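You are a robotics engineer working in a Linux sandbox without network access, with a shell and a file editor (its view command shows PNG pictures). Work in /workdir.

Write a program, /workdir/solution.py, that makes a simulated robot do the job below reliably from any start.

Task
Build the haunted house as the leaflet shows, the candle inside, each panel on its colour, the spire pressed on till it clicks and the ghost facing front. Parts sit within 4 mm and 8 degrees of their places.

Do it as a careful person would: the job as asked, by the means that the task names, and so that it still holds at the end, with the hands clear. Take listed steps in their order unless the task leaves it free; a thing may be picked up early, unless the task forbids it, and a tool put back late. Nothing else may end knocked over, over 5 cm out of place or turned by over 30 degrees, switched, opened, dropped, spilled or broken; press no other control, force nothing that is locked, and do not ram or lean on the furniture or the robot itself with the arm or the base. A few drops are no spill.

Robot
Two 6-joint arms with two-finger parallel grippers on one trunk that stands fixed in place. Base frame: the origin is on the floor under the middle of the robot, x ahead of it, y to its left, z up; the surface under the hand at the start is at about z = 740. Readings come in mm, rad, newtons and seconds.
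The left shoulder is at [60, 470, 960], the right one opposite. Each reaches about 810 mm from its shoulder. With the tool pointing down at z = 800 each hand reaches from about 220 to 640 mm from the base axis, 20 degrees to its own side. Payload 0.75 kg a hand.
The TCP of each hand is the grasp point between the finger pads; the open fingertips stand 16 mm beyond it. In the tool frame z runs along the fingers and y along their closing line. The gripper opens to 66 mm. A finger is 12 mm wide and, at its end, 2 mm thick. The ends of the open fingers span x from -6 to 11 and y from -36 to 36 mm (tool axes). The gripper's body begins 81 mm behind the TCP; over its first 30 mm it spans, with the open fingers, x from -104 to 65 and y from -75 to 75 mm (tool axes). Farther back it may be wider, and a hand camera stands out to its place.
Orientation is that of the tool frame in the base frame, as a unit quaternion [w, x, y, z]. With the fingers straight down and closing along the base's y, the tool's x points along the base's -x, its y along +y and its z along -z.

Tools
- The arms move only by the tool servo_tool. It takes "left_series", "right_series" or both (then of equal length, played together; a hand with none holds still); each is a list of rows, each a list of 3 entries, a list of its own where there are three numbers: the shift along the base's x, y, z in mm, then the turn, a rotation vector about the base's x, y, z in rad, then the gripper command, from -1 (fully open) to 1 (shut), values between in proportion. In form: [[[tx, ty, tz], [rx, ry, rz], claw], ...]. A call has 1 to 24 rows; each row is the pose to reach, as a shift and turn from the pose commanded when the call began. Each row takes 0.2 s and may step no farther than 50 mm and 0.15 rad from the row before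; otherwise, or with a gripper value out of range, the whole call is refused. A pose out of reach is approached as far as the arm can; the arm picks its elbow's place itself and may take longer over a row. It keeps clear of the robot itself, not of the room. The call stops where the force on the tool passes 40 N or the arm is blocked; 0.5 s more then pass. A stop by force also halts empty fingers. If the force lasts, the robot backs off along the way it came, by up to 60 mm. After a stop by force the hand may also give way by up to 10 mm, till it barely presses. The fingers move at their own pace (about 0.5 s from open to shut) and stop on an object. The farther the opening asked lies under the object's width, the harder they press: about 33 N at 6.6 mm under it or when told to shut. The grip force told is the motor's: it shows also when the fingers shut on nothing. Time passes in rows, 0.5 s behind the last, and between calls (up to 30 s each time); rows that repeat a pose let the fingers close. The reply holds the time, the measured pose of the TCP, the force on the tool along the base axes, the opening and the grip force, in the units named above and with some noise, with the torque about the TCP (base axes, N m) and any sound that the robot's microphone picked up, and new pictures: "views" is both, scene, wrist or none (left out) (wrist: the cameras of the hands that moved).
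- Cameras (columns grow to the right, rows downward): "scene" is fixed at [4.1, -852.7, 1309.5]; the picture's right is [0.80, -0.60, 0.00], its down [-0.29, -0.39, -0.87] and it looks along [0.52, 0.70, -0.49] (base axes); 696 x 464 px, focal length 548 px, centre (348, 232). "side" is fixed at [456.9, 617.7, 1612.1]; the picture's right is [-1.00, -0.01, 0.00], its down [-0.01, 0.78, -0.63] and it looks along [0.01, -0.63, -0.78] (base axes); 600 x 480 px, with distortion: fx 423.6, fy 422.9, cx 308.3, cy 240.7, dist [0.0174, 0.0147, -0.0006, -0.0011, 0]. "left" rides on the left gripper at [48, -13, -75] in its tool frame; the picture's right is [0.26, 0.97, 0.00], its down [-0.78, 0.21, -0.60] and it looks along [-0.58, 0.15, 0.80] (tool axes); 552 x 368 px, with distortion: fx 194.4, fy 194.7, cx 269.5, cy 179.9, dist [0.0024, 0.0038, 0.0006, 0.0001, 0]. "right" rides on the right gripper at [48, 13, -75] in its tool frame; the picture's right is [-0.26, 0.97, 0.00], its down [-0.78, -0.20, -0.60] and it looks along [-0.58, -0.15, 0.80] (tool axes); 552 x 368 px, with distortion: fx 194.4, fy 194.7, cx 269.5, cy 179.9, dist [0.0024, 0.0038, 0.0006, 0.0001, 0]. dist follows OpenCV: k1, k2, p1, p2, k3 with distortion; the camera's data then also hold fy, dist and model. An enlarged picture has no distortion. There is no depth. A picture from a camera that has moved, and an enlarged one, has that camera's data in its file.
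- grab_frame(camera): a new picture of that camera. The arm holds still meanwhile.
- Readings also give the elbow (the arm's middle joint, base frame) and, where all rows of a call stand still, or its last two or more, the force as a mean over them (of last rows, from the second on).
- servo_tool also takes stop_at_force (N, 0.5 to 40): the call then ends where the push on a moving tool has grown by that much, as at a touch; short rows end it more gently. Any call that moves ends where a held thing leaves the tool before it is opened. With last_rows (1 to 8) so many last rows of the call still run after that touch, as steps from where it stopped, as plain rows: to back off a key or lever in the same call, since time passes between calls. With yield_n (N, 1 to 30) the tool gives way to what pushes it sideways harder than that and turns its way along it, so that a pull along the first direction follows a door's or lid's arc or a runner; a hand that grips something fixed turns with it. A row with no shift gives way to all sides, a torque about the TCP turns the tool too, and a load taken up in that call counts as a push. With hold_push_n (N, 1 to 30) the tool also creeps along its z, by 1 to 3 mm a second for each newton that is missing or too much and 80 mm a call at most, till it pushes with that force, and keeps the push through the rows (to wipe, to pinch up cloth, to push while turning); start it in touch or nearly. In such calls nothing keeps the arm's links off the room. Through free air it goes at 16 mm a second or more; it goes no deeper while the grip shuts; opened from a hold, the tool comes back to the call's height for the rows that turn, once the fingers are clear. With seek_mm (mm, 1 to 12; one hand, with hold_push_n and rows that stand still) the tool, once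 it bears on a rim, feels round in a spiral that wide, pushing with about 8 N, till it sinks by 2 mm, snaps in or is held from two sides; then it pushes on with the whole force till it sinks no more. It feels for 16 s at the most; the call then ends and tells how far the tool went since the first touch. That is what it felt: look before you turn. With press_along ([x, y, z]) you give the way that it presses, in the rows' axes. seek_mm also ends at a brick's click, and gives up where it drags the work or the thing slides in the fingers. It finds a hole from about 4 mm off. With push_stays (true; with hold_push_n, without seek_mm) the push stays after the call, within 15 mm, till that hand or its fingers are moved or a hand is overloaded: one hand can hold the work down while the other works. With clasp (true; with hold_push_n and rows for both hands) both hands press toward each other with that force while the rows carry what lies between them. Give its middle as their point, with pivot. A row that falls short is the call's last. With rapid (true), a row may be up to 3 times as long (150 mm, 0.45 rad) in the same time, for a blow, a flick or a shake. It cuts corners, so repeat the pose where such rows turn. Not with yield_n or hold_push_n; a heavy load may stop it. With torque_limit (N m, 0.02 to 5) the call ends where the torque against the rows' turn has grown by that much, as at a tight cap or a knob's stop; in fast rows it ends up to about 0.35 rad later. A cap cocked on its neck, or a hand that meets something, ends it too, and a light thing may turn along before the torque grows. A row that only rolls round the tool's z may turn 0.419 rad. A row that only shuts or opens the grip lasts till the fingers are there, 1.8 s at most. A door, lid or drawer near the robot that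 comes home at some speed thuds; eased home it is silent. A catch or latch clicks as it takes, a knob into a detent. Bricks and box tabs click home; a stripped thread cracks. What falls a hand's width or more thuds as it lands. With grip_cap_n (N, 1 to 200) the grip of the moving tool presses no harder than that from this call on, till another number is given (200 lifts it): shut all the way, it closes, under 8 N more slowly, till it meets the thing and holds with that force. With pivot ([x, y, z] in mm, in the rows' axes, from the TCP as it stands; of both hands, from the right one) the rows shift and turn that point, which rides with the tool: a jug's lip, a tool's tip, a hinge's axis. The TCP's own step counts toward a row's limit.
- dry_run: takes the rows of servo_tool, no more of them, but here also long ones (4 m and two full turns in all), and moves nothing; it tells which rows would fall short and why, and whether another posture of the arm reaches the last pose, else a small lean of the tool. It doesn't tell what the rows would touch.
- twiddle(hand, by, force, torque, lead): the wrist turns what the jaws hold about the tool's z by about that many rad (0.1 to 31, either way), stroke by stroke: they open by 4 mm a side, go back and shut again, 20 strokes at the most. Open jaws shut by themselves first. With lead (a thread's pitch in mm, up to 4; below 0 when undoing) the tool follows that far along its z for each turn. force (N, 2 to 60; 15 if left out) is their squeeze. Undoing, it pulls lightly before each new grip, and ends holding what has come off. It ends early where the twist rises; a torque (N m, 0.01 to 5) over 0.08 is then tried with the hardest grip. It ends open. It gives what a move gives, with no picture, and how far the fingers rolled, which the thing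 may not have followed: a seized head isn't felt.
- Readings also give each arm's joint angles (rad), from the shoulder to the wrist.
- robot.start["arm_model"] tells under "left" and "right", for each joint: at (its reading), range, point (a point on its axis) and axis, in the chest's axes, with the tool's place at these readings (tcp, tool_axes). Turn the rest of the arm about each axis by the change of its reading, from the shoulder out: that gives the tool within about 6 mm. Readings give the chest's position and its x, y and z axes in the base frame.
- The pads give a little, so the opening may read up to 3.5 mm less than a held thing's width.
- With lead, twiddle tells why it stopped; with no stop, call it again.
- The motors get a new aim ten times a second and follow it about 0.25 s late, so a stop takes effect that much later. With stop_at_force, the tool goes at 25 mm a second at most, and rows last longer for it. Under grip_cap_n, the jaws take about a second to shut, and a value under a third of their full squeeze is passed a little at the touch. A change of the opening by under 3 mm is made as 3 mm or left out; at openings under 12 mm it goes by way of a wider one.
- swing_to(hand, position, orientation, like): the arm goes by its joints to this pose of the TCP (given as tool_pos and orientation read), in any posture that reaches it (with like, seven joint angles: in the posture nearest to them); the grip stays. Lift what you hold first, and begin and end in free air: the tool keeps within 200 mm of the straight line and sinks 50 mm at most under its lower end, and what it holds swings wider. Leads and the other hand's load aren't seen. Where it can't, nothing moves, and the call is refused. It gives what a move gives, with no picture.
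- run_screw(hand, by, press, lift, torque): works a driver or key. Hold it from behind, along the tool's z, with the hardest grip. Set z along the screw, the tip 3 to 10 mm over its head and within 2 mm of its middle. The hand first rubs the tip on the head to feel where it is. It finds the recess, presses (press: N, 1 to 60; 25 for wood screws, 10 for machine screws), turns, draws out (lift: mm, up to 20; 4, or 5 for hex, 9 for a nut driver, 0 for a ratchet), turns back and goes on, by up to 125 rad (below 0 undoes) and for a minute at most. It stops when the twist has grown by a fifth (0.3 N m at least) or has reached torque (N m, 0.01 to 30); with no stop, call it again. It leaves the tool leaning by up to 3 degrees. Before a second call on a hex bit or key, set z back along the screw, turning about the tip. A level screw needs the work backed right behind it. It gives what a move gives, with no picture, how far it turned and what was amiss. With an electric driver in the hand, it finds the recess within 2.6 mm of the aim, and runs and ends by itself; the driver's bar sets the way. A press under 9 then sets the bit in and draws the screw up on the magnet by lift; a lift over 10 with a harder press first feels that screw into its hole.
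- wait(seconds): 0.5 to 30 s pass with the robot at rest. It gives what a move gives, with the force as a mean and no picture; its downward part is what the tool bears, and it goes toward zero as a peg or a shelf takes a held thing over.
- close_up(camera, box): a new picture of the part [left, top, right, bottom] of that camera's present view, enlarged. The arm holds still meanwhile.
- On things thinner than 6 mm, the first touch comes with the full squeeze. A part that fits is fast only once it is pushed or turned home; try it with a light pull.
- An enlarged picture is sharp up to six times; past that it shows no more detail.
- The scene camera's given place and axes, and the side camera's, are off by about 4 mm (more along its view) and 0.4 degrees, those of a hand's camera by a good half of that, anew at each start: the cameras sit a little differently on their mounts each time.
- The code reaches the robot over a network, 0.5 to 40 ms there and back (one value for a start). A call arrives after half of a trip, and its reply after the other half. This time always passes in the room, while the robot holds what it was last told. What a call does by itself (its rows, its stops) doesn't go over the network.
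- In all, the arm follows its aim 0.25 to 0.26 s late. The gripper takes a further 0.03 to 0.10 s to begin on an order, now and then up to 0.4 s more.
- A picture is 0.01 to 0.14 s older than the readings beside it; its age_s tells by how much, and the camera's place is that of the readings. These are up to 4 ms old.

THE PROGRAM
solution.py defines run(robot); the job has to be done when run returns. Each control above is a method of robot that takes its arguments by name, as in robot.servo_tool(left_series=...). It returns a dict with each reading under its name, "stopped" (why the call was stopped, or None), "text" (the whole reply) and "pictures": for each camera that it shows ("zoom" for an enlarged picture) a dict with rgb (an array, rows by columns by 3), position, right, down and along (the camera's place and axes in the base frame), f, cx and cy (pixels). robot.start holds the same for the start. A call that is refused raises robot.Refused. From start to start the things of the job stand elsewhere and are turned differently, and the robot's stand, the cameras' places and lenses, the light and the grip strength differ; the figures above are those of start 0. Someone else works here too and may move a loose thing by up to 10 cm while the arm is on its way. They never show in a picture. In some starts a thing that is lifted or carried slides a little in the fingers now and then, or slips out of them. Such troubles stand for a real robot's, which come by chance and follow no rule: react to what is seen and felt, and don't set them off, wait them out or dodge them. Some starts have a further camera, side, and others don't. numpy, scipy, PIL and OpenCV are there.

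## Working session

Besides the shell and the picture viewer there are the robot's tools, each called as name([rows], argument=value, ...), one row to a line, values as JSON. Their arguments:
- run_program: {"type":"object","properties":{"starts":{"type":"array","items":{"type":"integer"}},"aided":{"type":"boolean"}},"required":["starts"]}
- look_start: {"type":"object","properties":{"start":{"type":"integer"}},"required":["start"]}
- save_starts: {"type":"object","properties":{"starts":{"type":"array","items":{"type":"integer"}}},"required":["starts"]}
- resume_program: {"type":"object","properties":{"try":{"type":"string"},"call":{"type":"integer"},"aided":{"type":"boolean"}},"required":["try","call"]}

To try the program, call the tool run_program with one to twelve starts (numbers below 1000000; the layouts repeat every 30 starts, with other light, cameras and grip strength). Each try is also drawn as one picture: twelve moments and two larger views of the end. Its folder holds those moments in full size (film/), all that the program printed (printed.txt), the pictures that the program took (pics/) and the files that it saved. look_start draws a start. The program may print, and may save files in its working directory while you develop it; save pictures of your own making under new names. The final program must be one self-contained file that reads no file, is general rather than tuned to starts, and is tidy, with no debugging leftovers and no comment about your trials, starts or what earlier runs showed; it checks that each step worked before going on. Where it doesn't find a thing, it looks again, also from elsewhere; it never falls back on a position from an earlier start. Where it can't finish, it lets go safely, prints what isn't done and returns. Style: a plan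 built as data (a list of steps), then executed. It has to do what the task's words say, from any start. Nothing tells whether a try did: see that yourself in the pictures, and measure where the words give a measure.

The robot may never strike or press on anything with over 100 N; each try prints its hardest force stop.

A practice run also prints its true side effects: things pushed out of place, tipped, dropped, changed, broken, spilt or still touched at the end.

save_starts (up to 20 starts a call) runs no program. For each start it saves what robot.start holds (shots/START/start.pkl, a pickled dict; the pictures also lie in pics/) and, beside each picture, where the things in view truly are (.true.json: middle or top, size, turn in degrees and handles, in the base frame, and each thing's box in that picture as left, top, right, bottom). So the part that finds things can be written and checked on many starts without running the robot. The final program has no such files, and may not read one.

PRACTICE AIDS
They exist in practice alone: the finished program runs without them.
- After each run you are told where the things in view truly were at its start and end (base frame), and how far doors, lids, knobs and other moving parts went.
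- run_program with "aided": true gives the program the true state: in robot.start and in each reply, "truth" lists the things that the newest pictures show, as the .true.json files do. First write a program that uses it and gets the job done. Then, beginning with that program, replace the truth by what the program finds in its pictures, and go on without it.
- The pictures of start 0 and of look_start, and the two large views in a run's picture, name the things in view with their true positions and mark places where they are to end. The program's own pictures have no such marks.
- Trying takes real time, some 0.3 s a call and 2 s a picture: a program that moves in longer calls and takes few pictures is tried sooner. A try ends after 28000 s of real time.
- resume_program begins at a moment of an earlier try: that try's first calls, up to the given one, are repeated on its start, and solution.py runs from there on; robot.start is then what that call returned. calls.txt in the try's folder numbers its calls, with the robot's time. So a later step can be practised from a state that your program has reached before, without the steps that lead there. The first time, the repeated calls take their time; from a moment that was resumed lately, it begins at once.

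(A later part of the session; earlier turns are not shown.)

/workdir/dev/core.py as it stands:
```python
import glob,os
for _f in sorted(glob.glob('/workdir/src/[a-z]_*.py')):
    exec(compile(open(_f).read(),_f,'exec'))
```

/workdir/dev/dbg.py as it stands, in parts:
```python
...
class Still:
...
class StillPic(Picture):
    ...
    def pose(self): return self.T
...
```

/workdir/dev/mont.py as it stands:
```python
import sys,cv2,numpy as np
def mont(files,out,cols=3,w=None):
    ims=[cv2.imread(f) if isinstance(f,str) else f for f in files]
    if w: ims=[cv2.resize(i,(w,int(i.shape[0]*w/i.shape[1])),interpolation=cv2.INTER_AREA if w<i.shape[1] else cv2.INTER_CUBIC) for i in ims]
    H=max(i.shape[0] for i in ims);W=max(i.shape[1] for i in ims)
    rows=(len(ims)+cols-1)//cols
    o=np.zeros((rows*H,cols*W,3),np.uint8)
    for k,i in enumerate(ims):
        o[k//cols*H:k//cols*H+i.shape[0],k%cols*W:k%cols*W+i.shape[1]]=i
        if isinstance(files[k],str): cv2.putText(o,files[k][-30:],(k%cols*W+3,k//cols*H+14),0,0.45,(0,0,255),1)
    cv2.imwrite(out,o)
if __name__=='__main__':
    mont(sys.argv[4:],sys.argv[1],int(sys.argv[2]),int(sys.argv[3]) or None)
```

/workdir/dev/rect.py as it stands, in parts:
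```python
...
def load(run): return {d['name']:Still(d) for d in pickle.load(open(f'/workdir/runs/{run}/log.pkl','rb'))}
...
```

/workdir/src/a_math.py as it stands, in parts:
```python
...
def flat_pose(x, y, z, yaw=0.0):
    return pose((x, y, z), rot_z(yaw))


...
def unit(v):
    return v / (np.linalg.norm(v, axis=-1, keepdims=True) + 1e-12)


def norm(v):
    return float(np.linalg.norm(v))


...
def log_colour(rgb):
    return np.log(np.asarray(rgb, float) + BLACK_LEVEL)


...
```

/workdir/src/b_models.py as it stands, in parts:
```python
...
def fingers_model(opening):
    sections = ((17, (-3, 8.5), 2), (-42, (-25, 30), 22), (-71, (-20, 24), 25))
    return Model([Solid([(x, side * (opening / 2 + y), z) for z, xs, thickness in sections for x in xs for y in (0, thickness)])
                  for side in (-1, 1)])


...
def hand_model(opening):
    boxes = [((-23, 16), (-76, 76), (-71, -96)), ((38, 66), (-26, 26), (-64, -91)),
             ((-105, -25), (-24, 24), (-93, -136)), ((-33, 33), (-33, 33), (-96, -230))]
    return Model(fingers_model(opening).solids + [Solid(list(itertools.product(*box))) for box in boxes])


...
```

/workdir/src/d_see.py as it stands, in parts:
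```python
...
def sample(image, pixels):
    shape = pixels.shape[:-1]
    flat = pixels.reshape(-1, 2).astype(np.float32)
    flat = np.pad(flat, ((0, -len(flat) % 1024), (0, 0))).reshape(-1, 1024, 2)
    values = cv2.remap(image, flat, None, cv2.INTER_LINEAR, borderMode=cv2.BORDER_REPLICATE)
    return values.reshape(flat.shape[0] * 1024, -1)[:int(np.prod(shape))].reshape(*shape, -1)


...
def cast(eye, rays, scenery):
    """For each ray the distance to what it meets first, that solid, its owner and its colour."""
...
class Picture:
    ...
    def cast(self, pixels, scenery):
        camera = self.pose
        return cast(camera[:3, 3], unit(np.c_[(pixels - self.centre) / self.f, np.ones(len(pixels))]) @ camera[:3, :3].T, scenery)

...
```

run_program(starts=[1,4,6,7,10,20,26,29], aided=true)

```text
start 1: the program ran to its end; ended at 103 s after 49 calls; force stops 0; side effects: none; picture: runs/013_start1/film.png
truly, at the start (base frame, mm): haunted house base middle [413.0, -73.0, 761.0], turned 88.0 degrees; battery candle middle [456.0, 117.0, 767.0], turned -112.0 degrees; corner post middle [627.0, -316.0, 810.0], turned -101.0 degrees; corner post middle [616.0, -373.0, 810.0], turned -101.0 degrees; corner post middle [605.0, -429.0, 810.0], turned -101.0 degrees; corner post middle [594.0, -486.0, 810.0], turned -101.0 degrees; door panel middle [627.0, 276.0, 795.0], turned -89.0 degrees; bat panel middle [531.0, 275.0, 795.0], turned -89.0 degrees; cat panel middle [675.0, 277.0, 795.0], turned -89.0 degrees; web panel middle [579.0, 276.0, 795.0], turned -89.0 degrees; ceiling plate middle [391.0, 416.0, 784.0], turned -93.0 degrees; house roof middle [380.0, -444.0, 775.0], turned -110.0 degrees; bare tree middle [679.0, 153.0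, 811.0], turned -89.0 degrees; little ghost middle [523.0, -555.0, 754.0], turned 172.0 degrees; picket fence middle [535.0, 151.0, 773.0], turned -89.0 degrees; picket fence middle [607.0, 152.0, 773.0], turned -89.0 degrees
truly, at the end (base frame, mm): haunted house base middle [413.0, -73.0, 761.0], turned 88.0 degrees; battery candle middle [456.0, 117.0, 767.0], turned -112.0 degrees; corner post middle [627.0, -316.0, 810.0], turned -101.0 degrees; corner post middle [616.0, -373.0, 810.0], turned -101.0 degrees; corner post middle [605.0, -429.0, 810.0], turned -101.0 degrees; corner post middle [594.0, -486.0, 810.0], turned -101.0 degrees; door panel middle [627.0, 276.0, 795.0], turned -89.0 degrees; bat panel middle [531.0, 275.0, 795.0], turned -89.0 degrees; cat panel middle [675.0, 277.0, 795.0], turned -89.0 degrees; web panel middle [579.0, 276.0, 795.0], turned -89.0 degrees; ceiling plate middle [391.0, 416.0, 784.0], turned -93.0 degrees; house roof middle [380.0, -444.0, 775.0], turned -110.0 degrees; bare tree middle [679.0, 153.0, 811.0], turned -89.0 degrees; little ghost middle [523.0, -555.0, 754.0], turned 172.0 degrees; picket fence middle [535.0, 151.0, 773.0], turned -89.0 degrees; picket fence middle [607.0, 152.0, 773.0], turned -89.0 degrees
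[-0.85  0.14  0.02  2.48  1.47  2.38] True 39
[-0.02 -0.18  0.13  0.07 -0.05  0.13] True 77

start 4: the program ran to its end; ended at 101 s after 49 calls; force stops 0; side effects: none; picture: runs/013_start4/film.png
truly, at the start (base frame, mm): haunted house base middle [459.0, -9.0, 761.0], turned 84.0 degrees; battery candle middle [333.0, 218.0, 767.0], turned 50.0 degrees; corner post middle [632.0, -273.0, 810.0], turned -98.0 degrees; corner post middle [624.0, -330.0, 810.0], turned -98.0 degrees; corner post middle [615.0, -387.0, 810.0], turned -98.0 degrees; corner post middle [607.0, -445.0, 810.0], turned -98.0 degrees; door panel middle [573.0, 397.0, 795.0], turned -101.0 degrees; bat panel middle [479.0, 416.0, 795.0], turned -101.0 degrees; cat panel middle [621.0, 388.0, 795.0], turned -101.0 degrees; web panel middle [526.0, 406.0, 795.0], turned -101.0 degrees; ceiling plate middle [330.0, 358.0, 784.0], turned -103.0 degrees; house roof middle [408.0, -344.0, 775.0], turned -173.0 degrees; bare tree middle [599.0, 266.0, 811.0], turned -101.0 degrees; little ghost middle [513.0, -510.0, 754.0], turned -8.0 degrees; picket fence middle [458.0, 294.0, 773.0], turned -101.0 degrees; picket fence middle [528.0, 280.0, 773.0], turned -101.0 degrees
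truly, at the end (base frame, mm): haunted house base middle [459.0, -9.0, 761.0], turned 84.0 degrees; battery candle middle [333.0, 218.0, 767.0], turned 50.0 degrees; corner post middle [632.0, -273.0, 810.0], turned -98.0 degrees; corner post middle [624.0, -330.0, 810.0], turned -98.0 degrees; corner post middle [615.0, -387.0, 810.0], turned -98.0 degrees; corner post middle [607.0, -445.0, 810.0], turned -98.0 degrees; door panel middle [573.0, 397.0, 795.0], turned -101.0 degrees; bat panel middle [479.0, 416.0, 795.0], turned -101.0 degrees; cat panel middle [621.0, 388.0, 795.0], turned -101.0 degrees; web panel middle [526.0, 406.0, 795.0], turned -101.0 degrees; ceiling plate middle [330.0, 358.0, 784.0], turned -103.0 degrees; house roof middle [408.0, -344.0, 775.0], turned -173.0 degrees; bare tree middle [599.0, 266.0, 811.0], turned -101.0 degrees; little ghost middle [513.0, -510.0, 754.0], turned -8.0 degrees; picket fence middle [458.0, 294.0, 773.0], turned -101.0 degrees; picket fence middle [528.0, 280.0, 773.0], turned -101.0 degrees
[-1.55 -0.18 -0.13  4.27  0.18 -2.89] True 41
[ 0.88  0.34  0.1  -2.2  -0.66 -1.71] True 80

start 6: the program ran to its end; ended at 98 s after 47 calls; force stops 0; side effects: none; picture: runs/013_start6/film.png
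truly, at the start (base frame, mm): haunted house base middle [486.0, -90.0, 761.0], turned -78.0 degrees; battery candle middle [325.0, 113.0, 767.0], turned -28.0 degrees; corner post middle [624.0, -375.0, 810.0], turned -100.0 degrees; corner post middle [615.0, -432.0, 810.0], turned -100.0 degrees; corner post middle [605.0, -489.0, 810.0], turned -100.0 degrees; corner post middle [595.0, -546.0, 810.0], turned -100.0 degrees; door panel middle [568.0, 301.0, 795.0], turned -89.0 degrees; bat panel middle [472.0, 298.0, 795.0], turned -89.0 degrees; cat panel middle [616.0, 302.0, 795.0], turned -89.0 degrees; web panel middle [520.0, 299.0, 795.0], turned -89.0 degrees; ceiling plate middle [328.0, 243.0, 784.0], turned -80.0 degrees; house roof middle [373.0, -427.0, 775.0], turned -111.0 degrees; bare tree middle [621.0, 178.0, 811.0], turned -89.0 degrees; little ghost middle [534.0, -506.0, 780.0], turned -100.0 degrees; picket fence middle [477.0, 175.0, 773.0], turned -89.0 degrees; picket fence middle [549.0, 176.0, 773.0], turned -89.0 degrees
truly, at the end (base frame, mm): haunted house base middle [486.0, -90.0, 761.0], turned -78.0 degrees; battery candle middle [325.0, 113.0, 767.0], turned -28.0 degrees; corner post middle [624.0, -375.0, 810.0], turned -100.0 degrees; corner post middle [615.0, -432.0, 810.0], turned -100.0 degrees; corner post middle [605.0, -489.0, 810.0], turned -100.0 degrees; corner post middle [595.0, -546.0, 810.0], turned -100.0 degrees; door panel middle [568.0, 301.0, 795.0], turned -89.0 degrees; bat panel middle [472.0, 298.0, 795.0], turned -89.0 degrees; cat panel middle [616.0, 302.0, 795.0], turned -89.0 degrees; web panel middle [520.0, 299.0, 795.0], turned -89.0 degrees; ceiling plate middle [328.0, 243.0,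 784.0], turned -80.0 degrees; house roof middle [373.0, -427.0, 775.0], turned -111.0 degrees; bare tree middle [621.0, 178.0, 811.0], turned -89.0 degrees; little ghost middle [534.0, -506.0, 780.0], turned -100.0 degrees; picket fence middle [477.0, 175.0, 773.0], turned -89.0 degrees; picket fence middle [549.0, 176.0, 773.0], turned -89.0 degrees
[-0.36  0.06  0.03  1.09  0.2   0.91] True 41
[ 0.47  0.07 -0.32 -1.52  1.71 -4.44] True 78

start 7: the program ran to its end; ended at 98 s after 49 calls; force stops 0; side effects: none; picture: runs/013_start7/film.png
truly, at the start (base frame, mm): haunted house base middle [423.0, 6.0, 761.0], turned 81.0 degrees; battery candle middle [311.0, 235.0, 767.0], turned 11.0 degrees; corner post middle [581.0, -215.0, 810.0], turned -75.0 degrees; corner post middle [596.0, -271.0, 810.0], turned -75.0 degrees; corner post middle [611.0, -327.0, 810.0], turned -75.0 degrees; corner post middle [626.0, -383.0, 810.0], turned -75.0 degrees; door panel middle [589.0, 371.0, 795.0], turned -93.0 degrees; bat panel middle [493.0, 376.0, 795.0], turned -93.0 degrees; cat panel middle [637.0, 368.0, 795.0], turned -93.0 degrees; web panel middle [541.0, 374.0, 795.0], turned -93.0 degrees; ceiling plate middle [356.0, 415.0, 784.0], turned -34.0 degrees; house roof middle [321.0, -391.0, 775.0], turned -91.0 degrees; bare tree middle [632.0, 244.0, 811.0], turned -93.0 degrees; little ghost middle [554.0, -372.0, 780.0], turned -75.0 degrees; picket fence middle [488.0, 253.0, 773.0], turned -93.0 degrees; picket fence middle [560.0, 248.0, 773.0], turned -93.0 degrees
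truly, at the end (base frame, mm): haunted house base middle [423.0, 6.0, 761.0], turned 81.0 degrees; battery candle middle [311.0, 235.0, 767.0], turned 11.0 degrees; corner post middle [581.0, -215.0, 810.0], turned -75.0 degrees; corner post middle [596.0, -271.0, 810.0], turned -75.0 degrees; corner post middle [611.0, -327.0, 810.0], turned -75.0 degrees; corner post middle [626.0, -383.0, 810.0], turned -75.0 degrees; door panel middle [589.0, 371.0, 795.0], turned -93.0 degrees; bat panel middle [493.0, 376.0, 795.0], turned -93.0 degrees; cat panel middle [637.0, 368.0, 795.0], turned -93.0 degrees; web panel middle [541.0, 374.0, 795.0], turned -93.0 degrees; ceiling plate middle [356.0, 415.0, 784.0], turned -34.0 degrees; house roof middle [321.0, -391.0, 775.0], turned -91.0 degrees; bare tree middle [632.0, 244.0, 811.0], turned -93.0 degrees; little ghost middle [554.0, -372.0, 780.0], turned -75.0 degrees; picket fence middle [488.0, 253.0, 773.0], turned -93.0 degrees; picket fence middle [560.0, 248.0, 773.0], turned -93.0 degrees
[ 0.8  -0.06  0.03 -3.17 -0.19 -0.12] True 43
[ 1.    0.14 -0.06 -2.45 -0.65 -4.  ] True 74

start 10: the program ran to its end; ended at 100 s after 50 calls; force stops 0; side effects: none; picture: runs/013_start10/film.png
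truly, at the start (base frame, mm): haunted house base middle [503.0, -66.0, 761.0], turned 174.0 degrees; battery candle middle [466.0, 174.0, 767.0], turned 97.0 degrees; corner post middle [620.0, -278.0, 810.0], turned -90.0 degrees; corner post middle [620.0, -336.0, 810.0], turned -90.0 degrees; corner post middle [620.0, -394.0, 810.0], turned -90.0 degrees; corner post middle [620.0, -452.0, 810.0], turned -90.0 degrees; door panel middle [629.0, 325.0, 795.0], turned -87.0 degrees; bat panel middle [533.0, 320.0, 795.0], turned -87.0 degrees; cat panel middle [677.0, 327.0, 795.0], turned -87.0 degrees; web panel middle [581.0, 322.0, 795.0], turned -87.0 degrees; ceiling plate middle [388.0, 342.0, 784.0], turned -73.0 degrees; house roof middle [409.0, -467.0, 775.0], turned -144.0 degrees; bare tree middle [686.0, 203.0, 811.0], turned -87.0 degrees; little ghost middle [553.0, -423.0, 780.0], turned -90.0 degrees; picket fence middle [542.0, 196.0, 773.0], turned -87.0 degrees; picket fence middle [614.0, 200.0, 773.0], turned -87.0 degrees
truly, at the end (base frame, mm): haunted house base middle [503.0, -66.0, 761.0], turned 174.0 degrees; battery candle middle [466.0, 174.0, 767.0], turned 97.0 degrees; corner post middle [620.0, -278.0, 810.0], turned -90.0 degrees; corner post middle [620.0, -336.0, 810.0], turned -90.0 degrees; corner post middle [620.0, -394.0, 810.0], turned -90.0 degrees; corner post middle [620.0, -452.0, 810.0], turned -90.0 degrees; door panel middle [629.0, 325.0, 795.0], turned -87.0 degrees; bat panel middle [533.0, 320.0, 795.0], turned -87.0 degrees; cat panel middle [677.0, 327.0, 795.0], turned -87.0 degrees; web panel middle [581.0, 322.0, 795.0], turned -87.0 degrees; ceiling plate middle [388.0, 342.0, 784.0], turned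 -73.0 degrees; house roof middle [409.0, -467.0, 775.0], turned -144.0 degrees; bare tree middle [686.0, 203.0, 811.0], turned -87.0 degrees; little ghost middle [553.0, -423.0, 780.0], turned -90.0 degrees; picket fence middle [542.0, 196.0, 773.0], turned -87.0 degrees; picket fence middle [614.0, 200.0, 773.0], turned -87.0 degrees
[ 0.55 -0.15  0.02 -0.99 -2.31 -0.75] True 43
[-0.33 -0.09 -0.1   1.5  -2.32  5.12] True 79

start 20: the program ran to its end; ended at 102 s after 49 calls; force stops 0; side effects: none; picture: runs/013_start20/film.png
truly, at the start (base frame, mm): haunted house base middle [419.0, -81.0, 761.0], turned 176.0 degrees; battery candle middle [359.0, 164.0, 767.0], turned -87.0 degrees; corner post middle [548.0, -293.0, 810.0], turned -85.0 degrees; corner post middle [553.0, -351.0, 810.0], turned -85.0 degrees; corner post middle [559.0, -409.0, 810.0], turned -85.0 degrees; corner post middle [564.0, -467.0, 810.0], turned -85.0 degrees; door panel middle [513.0, 250.0, 795.0], turned -89.0 degrees; bat panel middle [417.0, 249.0, 795.0], turned -89.0 degrees; cat panel middle [561.0, 250.0, 795.0], turned -89.0 degrees; web panel middle [465.0, 250.0, 795.0], turned -89.0 degrees; ceiling plate middle [297.0, 382.0, 784.0], turned 159.0 degrees; house roof middle [348.0, -386.0, 775.0], turned -1.0 degrees; bare tree middle [564.0, 126.0, 811.0], turned -89.0 degrees; little ghost middle [591.0, -541.0, 773.0], turned 179.0 degrees; picket fence middle [420.0, 125.0, 773.0], turned -89.0 degrees; picket fence middle [492.0, 126.0, 773.0], turned -89.0 degrees
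truly, at the end (base frame, mm): haunted house base middle [419.0, -81.0, 761.0], turned 176.0 degrees; battery candle middle [359.0, 164.0, 767.0], turned -87.0 degrees; corner post middle [548.0, -293.0, 810.0], turned -85.0 degrees; corner post middle [553.0, -351.0, 810.0], turned -85.0 degrees; corner post middle [559.0, -409.0, 810.0], turned -85.0 degrees; corner post middle [564.0, -467.0, 810.0], turned -85.0 degrees; door panel middle [513.0, 250.0, 795.0], turned -89.0 degrees; bat panel middle [417.0, 249.0, 795.0], turned -89.0 degrees; cat panel middle [561.0, 250.0, 795.0], turned -89.0 degrees; web panel middle [465.0, 250.0, 795.0], turned -89.0 degrees; ceiling plate middle [297.0, 382.0, 784.0], turned 159.0 degrees; house roof middle [348.0, -386.0, 775.0], turned -1.0 degrees; bare tree middle [564.0, 126.0, 811.0], turned -89.0 degrees; little ghost middle [591.0, -541.0, 773.0], turned 179.0 degrees; picket fence middle [420.0, 125.0, 773.0], turned -89.0 degrees; picket fence middle [492.0, 126.0, 773.0], turned -89.0 degrees
[ 0.04  0.08  0.47 -0.83  0.28 -3.19] True 40
[-0.24  0.22 -0.08 -0.29  0.9   0.99] True 76

start 26: the program ran to its end; ended at 94 s after 48 calls; force stops 0; side effects: none; picture: runs/013_start26/film.png
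truly, at the start (base frame, mm): haunted house base middle [504.0, -2.0, 761.0], turned 2.0 degrees; battery candle middle [414.0, 221.0, 767.0], turned 159.0 degrees; corner post middle [646.0, -202.0, 810.0], turned -101.0 degrees; corner post middle [635.0, -259.0, 810.0], turned -101.0 degrees; corner post middle [624.0, -315.0, 810.0], turned -101.0 degrees; corner post middle [613.0, -372.0, 810.0], turned -101.0 degrees; door panel middle [620.0, 329.0, 795.0], turned -92.0 degrees; bat panel middle [524.0, 333.0, 795.0], turned -92.0 degrees; cat panel middle [668.0, 327.0, 795.0], turned -92.0 degrees; web panel middle [572.0, 331.0, 795.0], turned -92.0 degrees; ceiling plate middle [384.0, 468.0, 784.0], turned -160.0 degrees; house roof middle [396.0, -354.0, 775.0], turned 30.0 degrees; bare tree middle [666.0, 203.0, 811.0], turned -92.0 degrees; little ghost middle [521.0, -435.0, 754.0], turned 168.0 degrees; picket fence middle [522.0, 209.0, 773.0], turned -92.0 degrees; picket fence middle [594.0, 206.0, 773.0], turned -92.0 degrees
truly, at the end (base frame, mm): haunted house base middle [504.0, -2.0, 761.0], turned 2.0 degrees; battery candle middle [414.0, 221.0, 767.0], turned 159.0 degrees; corner post middle [646.0, -202.0, 810.0], turned -101.0 degrees; corner post middle [635.0, -259.0, 810.0], turned -101.0 degrees; corner post middle [624.0, -315.0, 810.0], turned -101.0 degrees; corner post middle [613.0, -372.0, 810.0], turned -101.0 degrees; door panel middle [620.0, 329.0, 795.0], turned -92.0 degrees; bat panel middle [524.0, 333.0, 795.0], turned -92.0 degrees; cat panel middle [668.0, 327.0, 795.0], turned -92.0 degrees; web panel middle [572.0, 331.0, 795.0], turned -92.0 degrees; ceiling plate middle [384.0, 468.0, 784.0],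 turned -160.0 degrees; house roof middle [396.0, -354.0, 775.0], turned 30.0 degrees; bare tree middle [666.0, 203.0, 811.0], turned -92.0 degrees; little ghost middle [521.0, -435.0, 754.0], turned 168.0 degrees; picket fence middle [522.0, 209.0, 773.0], turned -92.0 degrees; picket fence middle [594.0, 206.0, 773.0], turned -92.0 degrees
[-1.13 -0.    0.15  2.56  2.55 -1.15] True 42
[ 0.3  -0.21 -0.07 -0.29  0.42 -0.14] True 76

start 29: the program ran to its end; ended at 101 s after 49 calls; force stops 0; side effects: none; picture: runs/013_start29/film.png
truly, at the start (base frame, mm): haunted house base middle [512.0, -25.0, 761.0], turned 101.0 degrees; battery candle middle [321.0, 147.0, 767.0], turned 160.0 degrees; corner post middle [570.0, -265.0, 810.0], turned -85.0 degrees; corner post middle [576.0, -323.0, 810.0], turned -85.0 degrees; corner post middle [581.0, -380.0, 810.0], turned -85.0 degrees; corner post middle [587.0, -438.0, 810.0], turned -85.0 degrees; door panel middle [533.0, 380.0, 795.0], turned -74.0 degrees; bat panel middle [441.0, 354.0, 795.0], turned -74.0 degrees; cat panel middle [580.0, 393.0, 795.0], turned -74.0 degrees; web panel middle [487.0, 367.0, 795.0], turned -74.0 degrees; ceiling plate middle [307.0, 380.0, 784.0], turned 92.0 degrees; house roof middle [354.0, -313.0, 775.0], turned 55.0 degrees; bare tree middle [616.0, 274.0, 811.0], turned -74.0 degrees; little ghost middle [535.0, -520.0, 754.0], turned -167.0 degrees; picket fence middle [477.0, 235.0, 773.0], turned -74.0 degrees; picket fence middle [546.0, 255.0, 773.0], turned -74.0 degrees
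truly, at the end (base frame, mm): haunted house base middle [512.0, -25.0, 761.0], turned 101.0 degrees; battery candle middle [321.0, 147.0, 767.0], turned 160.0 degrees; corner post middle [570.0, -265.0, 810.0], turned -85.0 degrees; corner post middle [576.0, -323.0, 810.0], turned -85.0 degrees; corner post middle [581.0, -380.0, 810.0], turned -85.0 degrees; corner post middle [587.0, -438.0, 810.0], turned -85.0 degrees; door panel middle [533.0, 380.0, 795.0], turned -74.0 degrees; bat panel middle [441.0, 354.0, 795.0], turned -74.0 degrees; cat panel middle [580.0, 393.0, 795.0], turned -74.0 degrees; web panel middle [487.0, 367.0, 795.0], turned -74.0 degrees; ceiling plate middle [307.0, 380.0, 784.0], turned 92.0 degrees; house roof middle [354.0, -313.0, 775.0], turned 55.0 degrees; bare tree middle [616.0, 274.0, 811.0], turned -74.0 degrees; little ghost middle [535.0, -520.0, 754.0], turned -167.0 degrees; picket fence middle [477.0, 235.0, 773.0], turned -74.0 degrees; picket fence middle [546.0, 255.0, 773.0], turned -74.0 degrees
[-0.83 -0.25  0.14  2.94 -0.13 -1.92] True 38
[-0.41  0.16  0.22  1.02 -0.14  0.84] True 79
```

```bash
cd /workdir && cat > dev/t17.py <<'E'
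from dbg import *
from mont import mont
ims=[]
for s in (6,7,26):
    L=pickle.load(open(f'/workdir/runs/013_start{s}/log.pkl','rb'))
    ims+=[L[k]['rgb'][:,:,::-1] for k in (0,6,8,10,16,18)]
mont(ims,'/workdir/v/a.png',3,552)
E
cd dev && python t17.py
```

```text
(no output)
```

View /workdir/v/a.png

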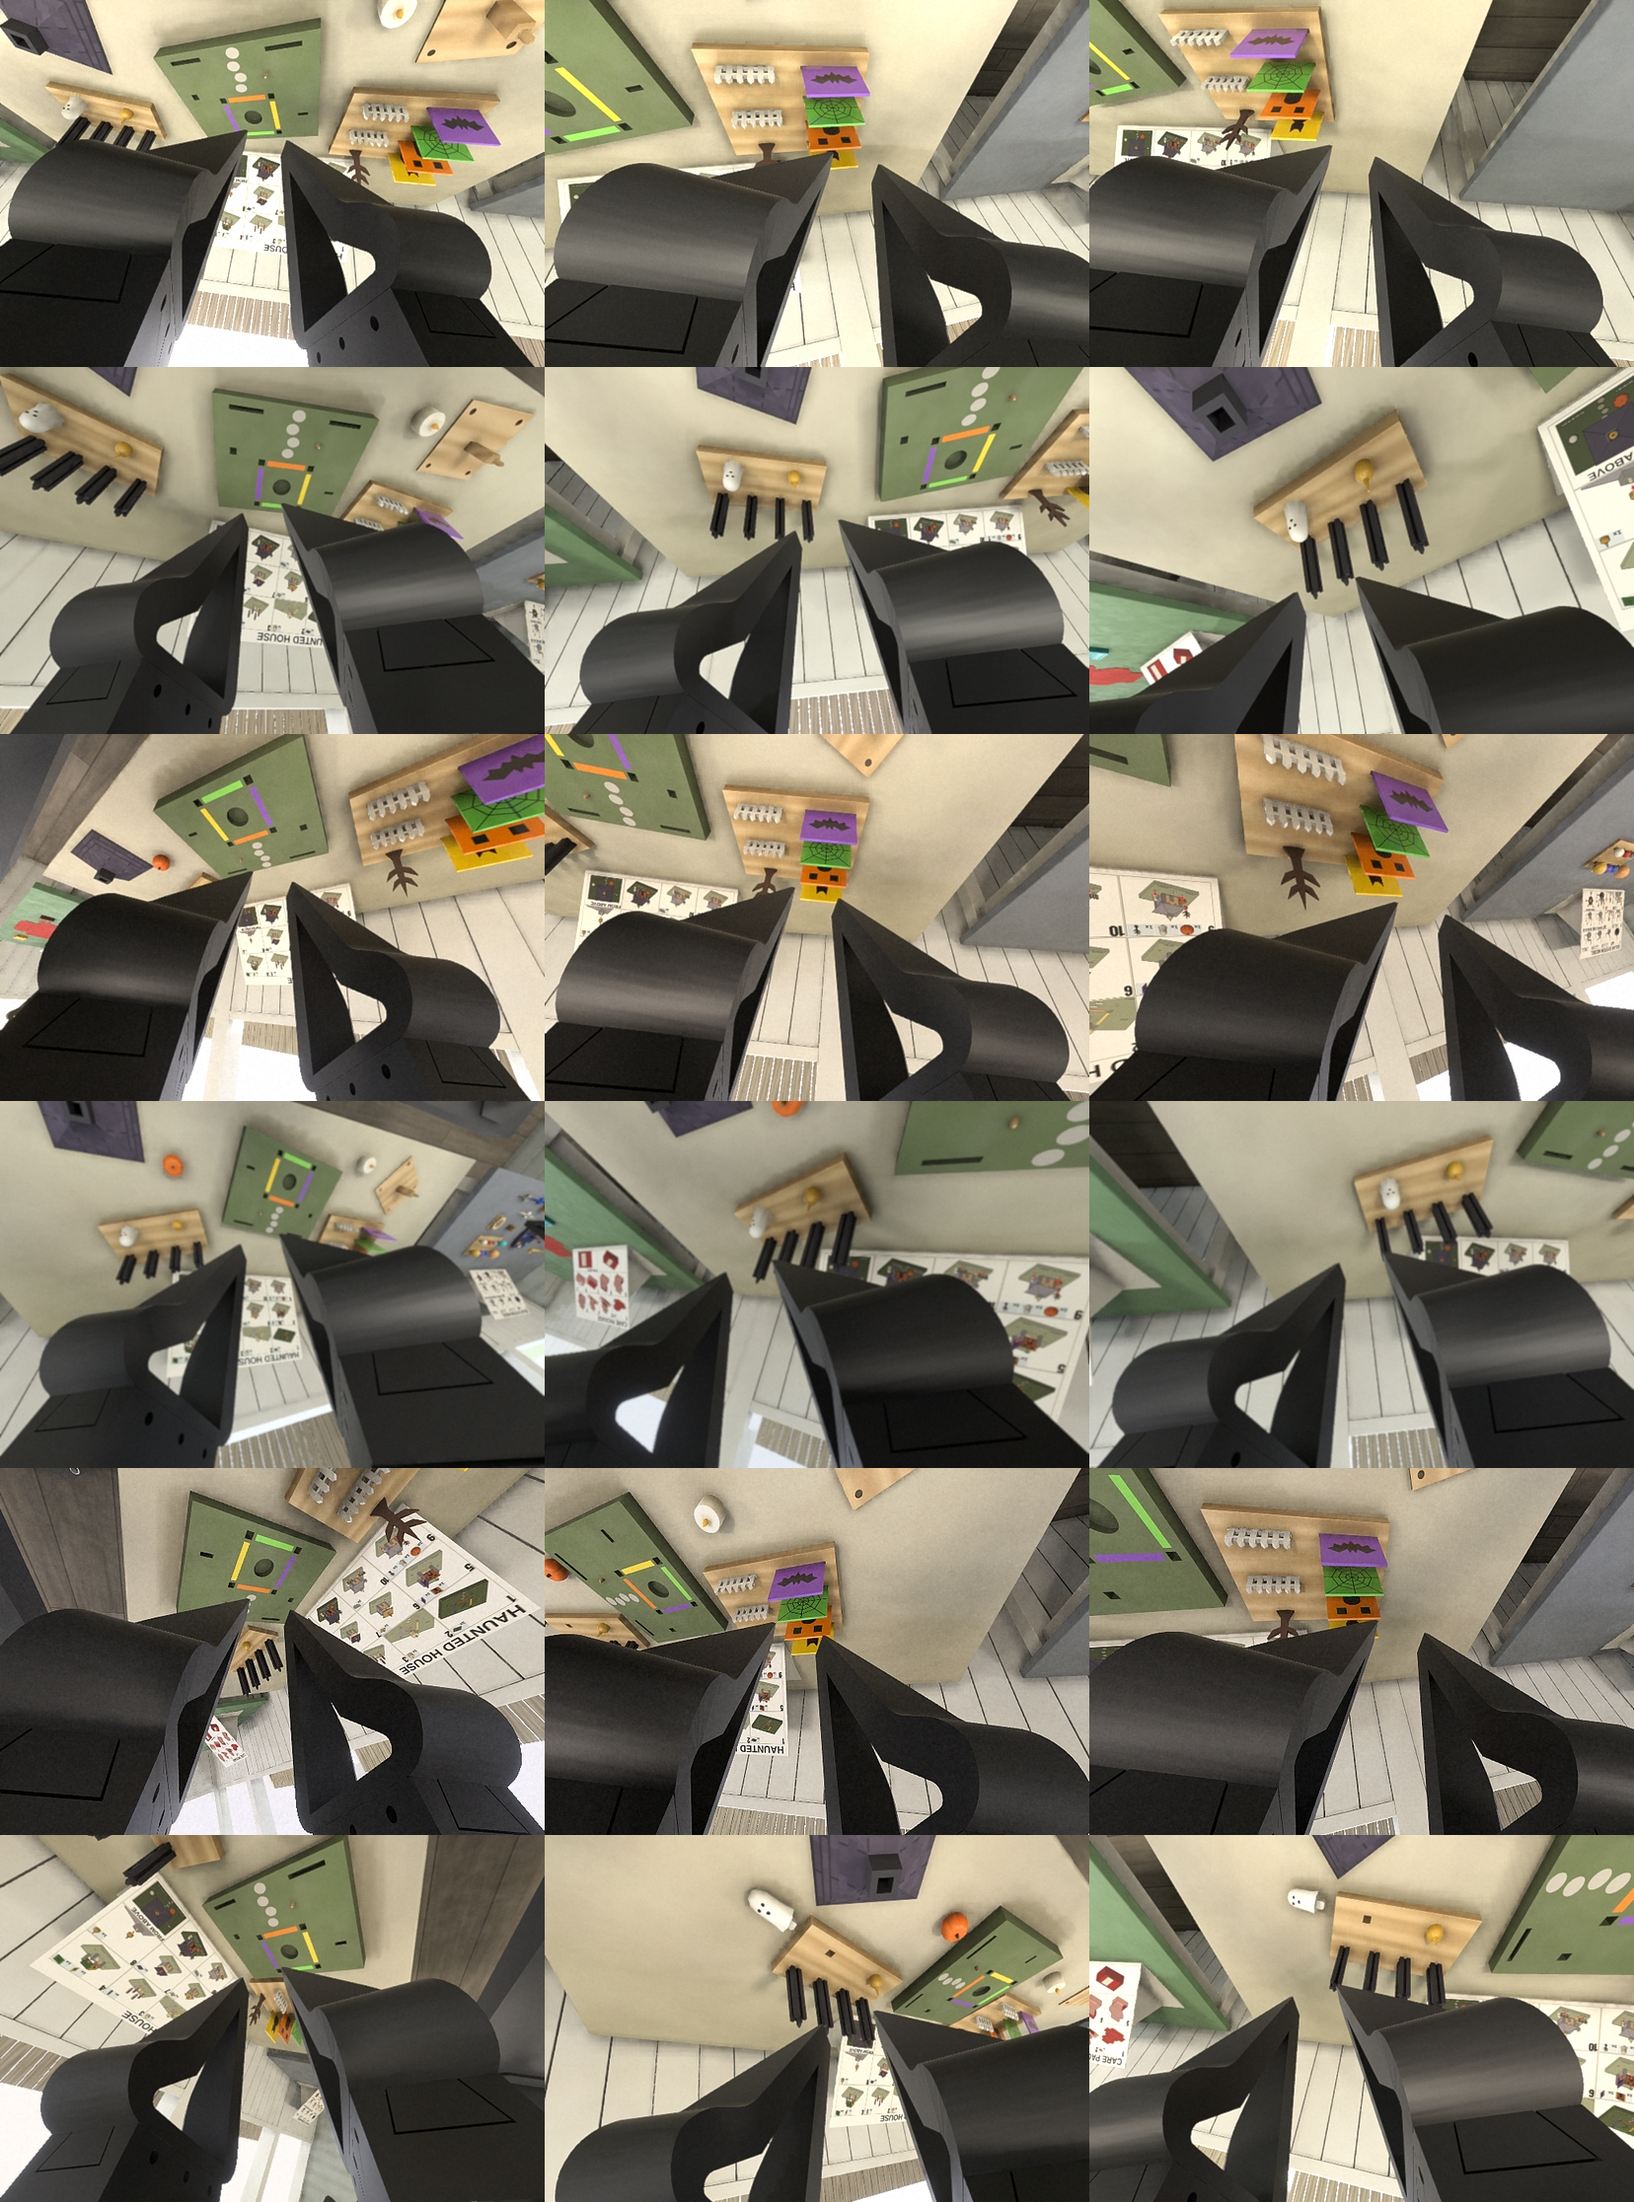

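```bash
cd /workdir && cat > dev/lay.py <<'E'
import json,glob
import numpy as np
from core import *
def truths(s):
    out={}
    for f in glob.glob(f'/workdir/shots/{s%30}/pics/*.true.json'):
        d=json.load(open(f)); d=d['things'] if isinstance(d,dict) else d
        for t in d: out[(t['name'],tuple(t['centre']))]=t
    return list(out.values())
def named(s,n): return sorted([t for t in truths(s) if n in t['name']],key=lambda t:(t['centre'][0] if 'fence' in n else -t['centre'][1]))
def true_poses(s):
    "name -> pose, from the saved truth (no pumpkin)"
    P={}; fp=lambda t,z:flat_pose(*t['centre'][:2],z,t['yaw']*DEG)
    P['base']=fp(named(s,'base')[0],770)
    ps=named(s,'post'); P['post rack']=flat_pose(*np.mean([t['centre'] for t in ps],0)[:2],760,ps[0]['yaw']*DEG)
    for k,t in enumerate(ps): P[f'post {k+1}']=fp(t,760)
    P['spire']=P['post rack']@pose((-56,-68,0))
    fs=named(s,'fence'); P['fence 1'],P['fence 2']=fp(fs[0],760),fp(fs[1],760); P['panel rack']=P['fence 2']@pose((-62,0,0))
    for n,c,y in(('bat','purple',-72),('web','green',-24),('door','orange',24),('cat','yellow',72)): P[c+' panel']=P['panel rack']@pose((-62,y,-14))
    P['tree']=fp(named(s,'tree')[0],760); P['roof']=fp(named(s,'roof')[0],740); P['ceiling']=fp(named(s,'ceiling')[0],740); P['candle']=fp(named(s,'candle')[0],740)
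    g=named(s,'ghost')[0]
    if g['centre'][2]>760: P['ghost']=fp(g,g['centre'][2]-21)
    return P
E
cat > dev/t18.py <<'E'
from dbg import *
from lay import *
import collections
K=kit(); st=collections.defaultdict(list); tb=[]
for s in (1,4,6,7,10,20,26,29):
    P=true_poses(s); scn=[(K[n],T,K[n]) for n,T in P.items()]
    sol={id(x):(n,tuple(np.round(np.exp(x.colour)-14).astype(int))) for n in P for x in K[n].solids}
    for d in pickle.load(open(f'/workdir/runs/013_start{s}/log.pkl','rb')):
        p=Still(d); uv=np.stack(np.meshgrid(np.arange(2,550,3.),np.arange(2,364,3.)),-1); sh=uv.shape[:2]; uv=uv.reshape(-1,2)
        hs=[(None,T,fingers_model(20) if h==d['side'] else hand_model(20)) for h,(T,o) in d['hands'].items()]
        dep,so,ow,co=p.cast(uv,scn+hs); c=sample(p.log,uv)
        pt=p.pose[:3,3]+dep[:,None]*(unit(np.c_[(uv-p.centre)/p.f,np.ones(len(uv))])@p.pose[:3,:3].T)
        t=(so==0)&(pt[:,0]>290)&(pt[:,0]<620)&(np.abs(pt[:,1])<550)
        if t.sum()<200: continue
        med=np.median(c[t],0); bal=log_colour(TABLE)-med; tb.append((s,d['side'],np.exp(med)-14,np.percentile(c[t].mean(1)-med.mean(),[10,90])))
        for i in set(so)&set(sol):
            m=cv2.erode((so==i).reshape(sh).astype(np.uint8),np.ones((2,2))).ravel()>0
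            if m.sum()>=2:
                raw=c[m]+bal; ds=(raw-(co[m]-log_colour(sol[i][1])))
                st[(sol[i][0].split()[0],sol[i][1])].append(np.median(ds,0))
for k,v in sorted(st.items()):
    v=np.array(v); med=np.median(v,0); r=v-med; l=r.mean(1); ch=np.linalg.norm(r-l[:,None],axis=1)
    print(k[0],[int(x) for x in k[1]],len(v),(np.exp(med)-14).round(),'light %.2f chroma %.2f / %.2f'%(np.percentile(abs(l),80),np.median(ch),np.percentile(ch,85)))
for t in tb[:22:1]: print(t[0],t[1],t[2].round(),t[3],end=' | ')
E
cd dev && python t18.py
```

```text
base [22, 23, 17] 697 [40. 43. 28.] light 0.31 chroma 0.03 / 0.05
base [45, 48, 35] 139 [59. 63. 43.] light 0.22 chroma 0.02 / 0.03
base [100, 110, 75] 158 [115. 124.  84.] light 0.08 chroma 0.01 / 0.01
base [130, 195, 80] 118 [148. 214.  96.] light 0.10 chroma 0.02 / 0.04
base [135, 85, 165] 117 [145.  99. 174.] light 0.11 chroma 0.03 / 0.07
base [160, 120, 80] 71 [173. 152. 101.] light 0.19 chroma 0.03 / 0.04
base [180, 170, 155] 457 [194. 187. 164.] light 0.09 chroma 0.01 / 0.01
base [230, 195, 60] 119 [239. 213.  74.] light 0.10 chroma 0.07 / 0.14
base [235, 130, 55] 124 [235. 142.  62.] light 0.09 chroma 0.07 / 0.11
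candle [225, 220, 195] 73 [226. 220. 189.] light 0.10 chroma 0.03 / 0.06
candle [230, 170, 60] 34 [275. 228. 107.] light 0.14 chroma 0.09 / 0.15
ceiling [95, 80, 60] 16 [100.  88.  66.] light 0.29 chroma 0.07 / 0.12
ceiling [200, 160, 110] 90 [210. 177. 124.] light 0.11 chroma 0.03 / 0.07
fence [235, 232, 215] 399 [233. 222. 192.] light 0.21 chroma 0.01 / 0.03
ghost [235, 232, 215] 37 [233. 228. 198.] light 0.13 chroma 0.02 / 0.04
green [130, 195, 80] 51 [110. 163.  64.] light 0.24 chroma 0.06 / 0.19
orange [235, 130, 55] 51 [227. 123.  28.] light 0.30 chroma 0.20 / 0.49
panel [200, 160, 110] 140 [185. 156. 106.] light 0.15 chroma 0.01 / 0.03
post [22, 23, 17] 4 [96. 76. 46.] light 0.33 chroma 0.01 / 0.07
post [52, 50, 50] 108 [66. 61. 55.] light 0.18 chroma 0.02 / 0.05
post [200, 160, 110] 119 [188. 158. 106.] light 0.09 chroma 0.01 / 0.03
purple [135, 85, 165] 53 [171. 117. 176.] light 0.17 chroma 0.07 / 0.15
roof [22, 23, 17] 20 [18. 17. 16.] light 0.16 chroma 0.01 / 0.03
roof [52, 50, 50] 37 [69. 66. 62.] light 0.11 chroma 0.02 / 0.04
roof [85, 75, 95] 69 [86. 79. 85.] light 0.09 chroma 0.01 / 0.02
spire [220, 165, 50] 78 [223. 174.  72.] light 0.12 chroma 0.05 / 0.10
tree [110, 80, 68] 199 [106.  82.  63.] light 0.20 chroma 0.02 / 0.07
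yellow [230, 195, 60] 51 [237. 197.  36.] light 0.25 chroma 0.21 / 0.48
1 left [212. 207. 178.] [-0.23  0.05] | 1 left [163. 158. 136.] [-0.38  0.15] | 1 left [173. 169. 144.] [-0.32  0.33] | 1 left [212. 206. 178.] [-0.33  0.08] | 1 left [216. 210. 182.] [-0.34  0.12] | 1 left [215. 210. 182.] [-0.41  0.1 ] | 1 left [200. 195. 168.] [-0.3   0.09] | 1 left [226. 220. 190.] [-0.27  0.08] | 1 left [213. 208. 178.] [-0.31  0.04] | 1 left [236. 231. 198.] [-0.15  0.05] | 1 right [207. 202. 176.] [-0.26  0.07] | 1 right [201. 195. 171.] [-0.27  0.05] | 1 right [189. 182. 158.] [-0.36  0.08] | 1 right [176. 170. 147.] [-0.45  0.1 ] | 1 right [178. 172. 148.] [-0.31  0.14] | 1 right [204. 198. 171.] [-0.37  0.11] | 1 right [197. 191. 165.] [-0.28  0.11] | 1 right [204. 197. 172.] [-0.27  0.08] | 1 right [194. 187. 162.] [-0.3   0.09] | 1 right [224. 217. 189.] [-0.29  0.06] | 4 left [186. 173. 142.] [-0.3   0.15] | 4 left [172. 160. 131.] [-0.26  0.15] | 
```

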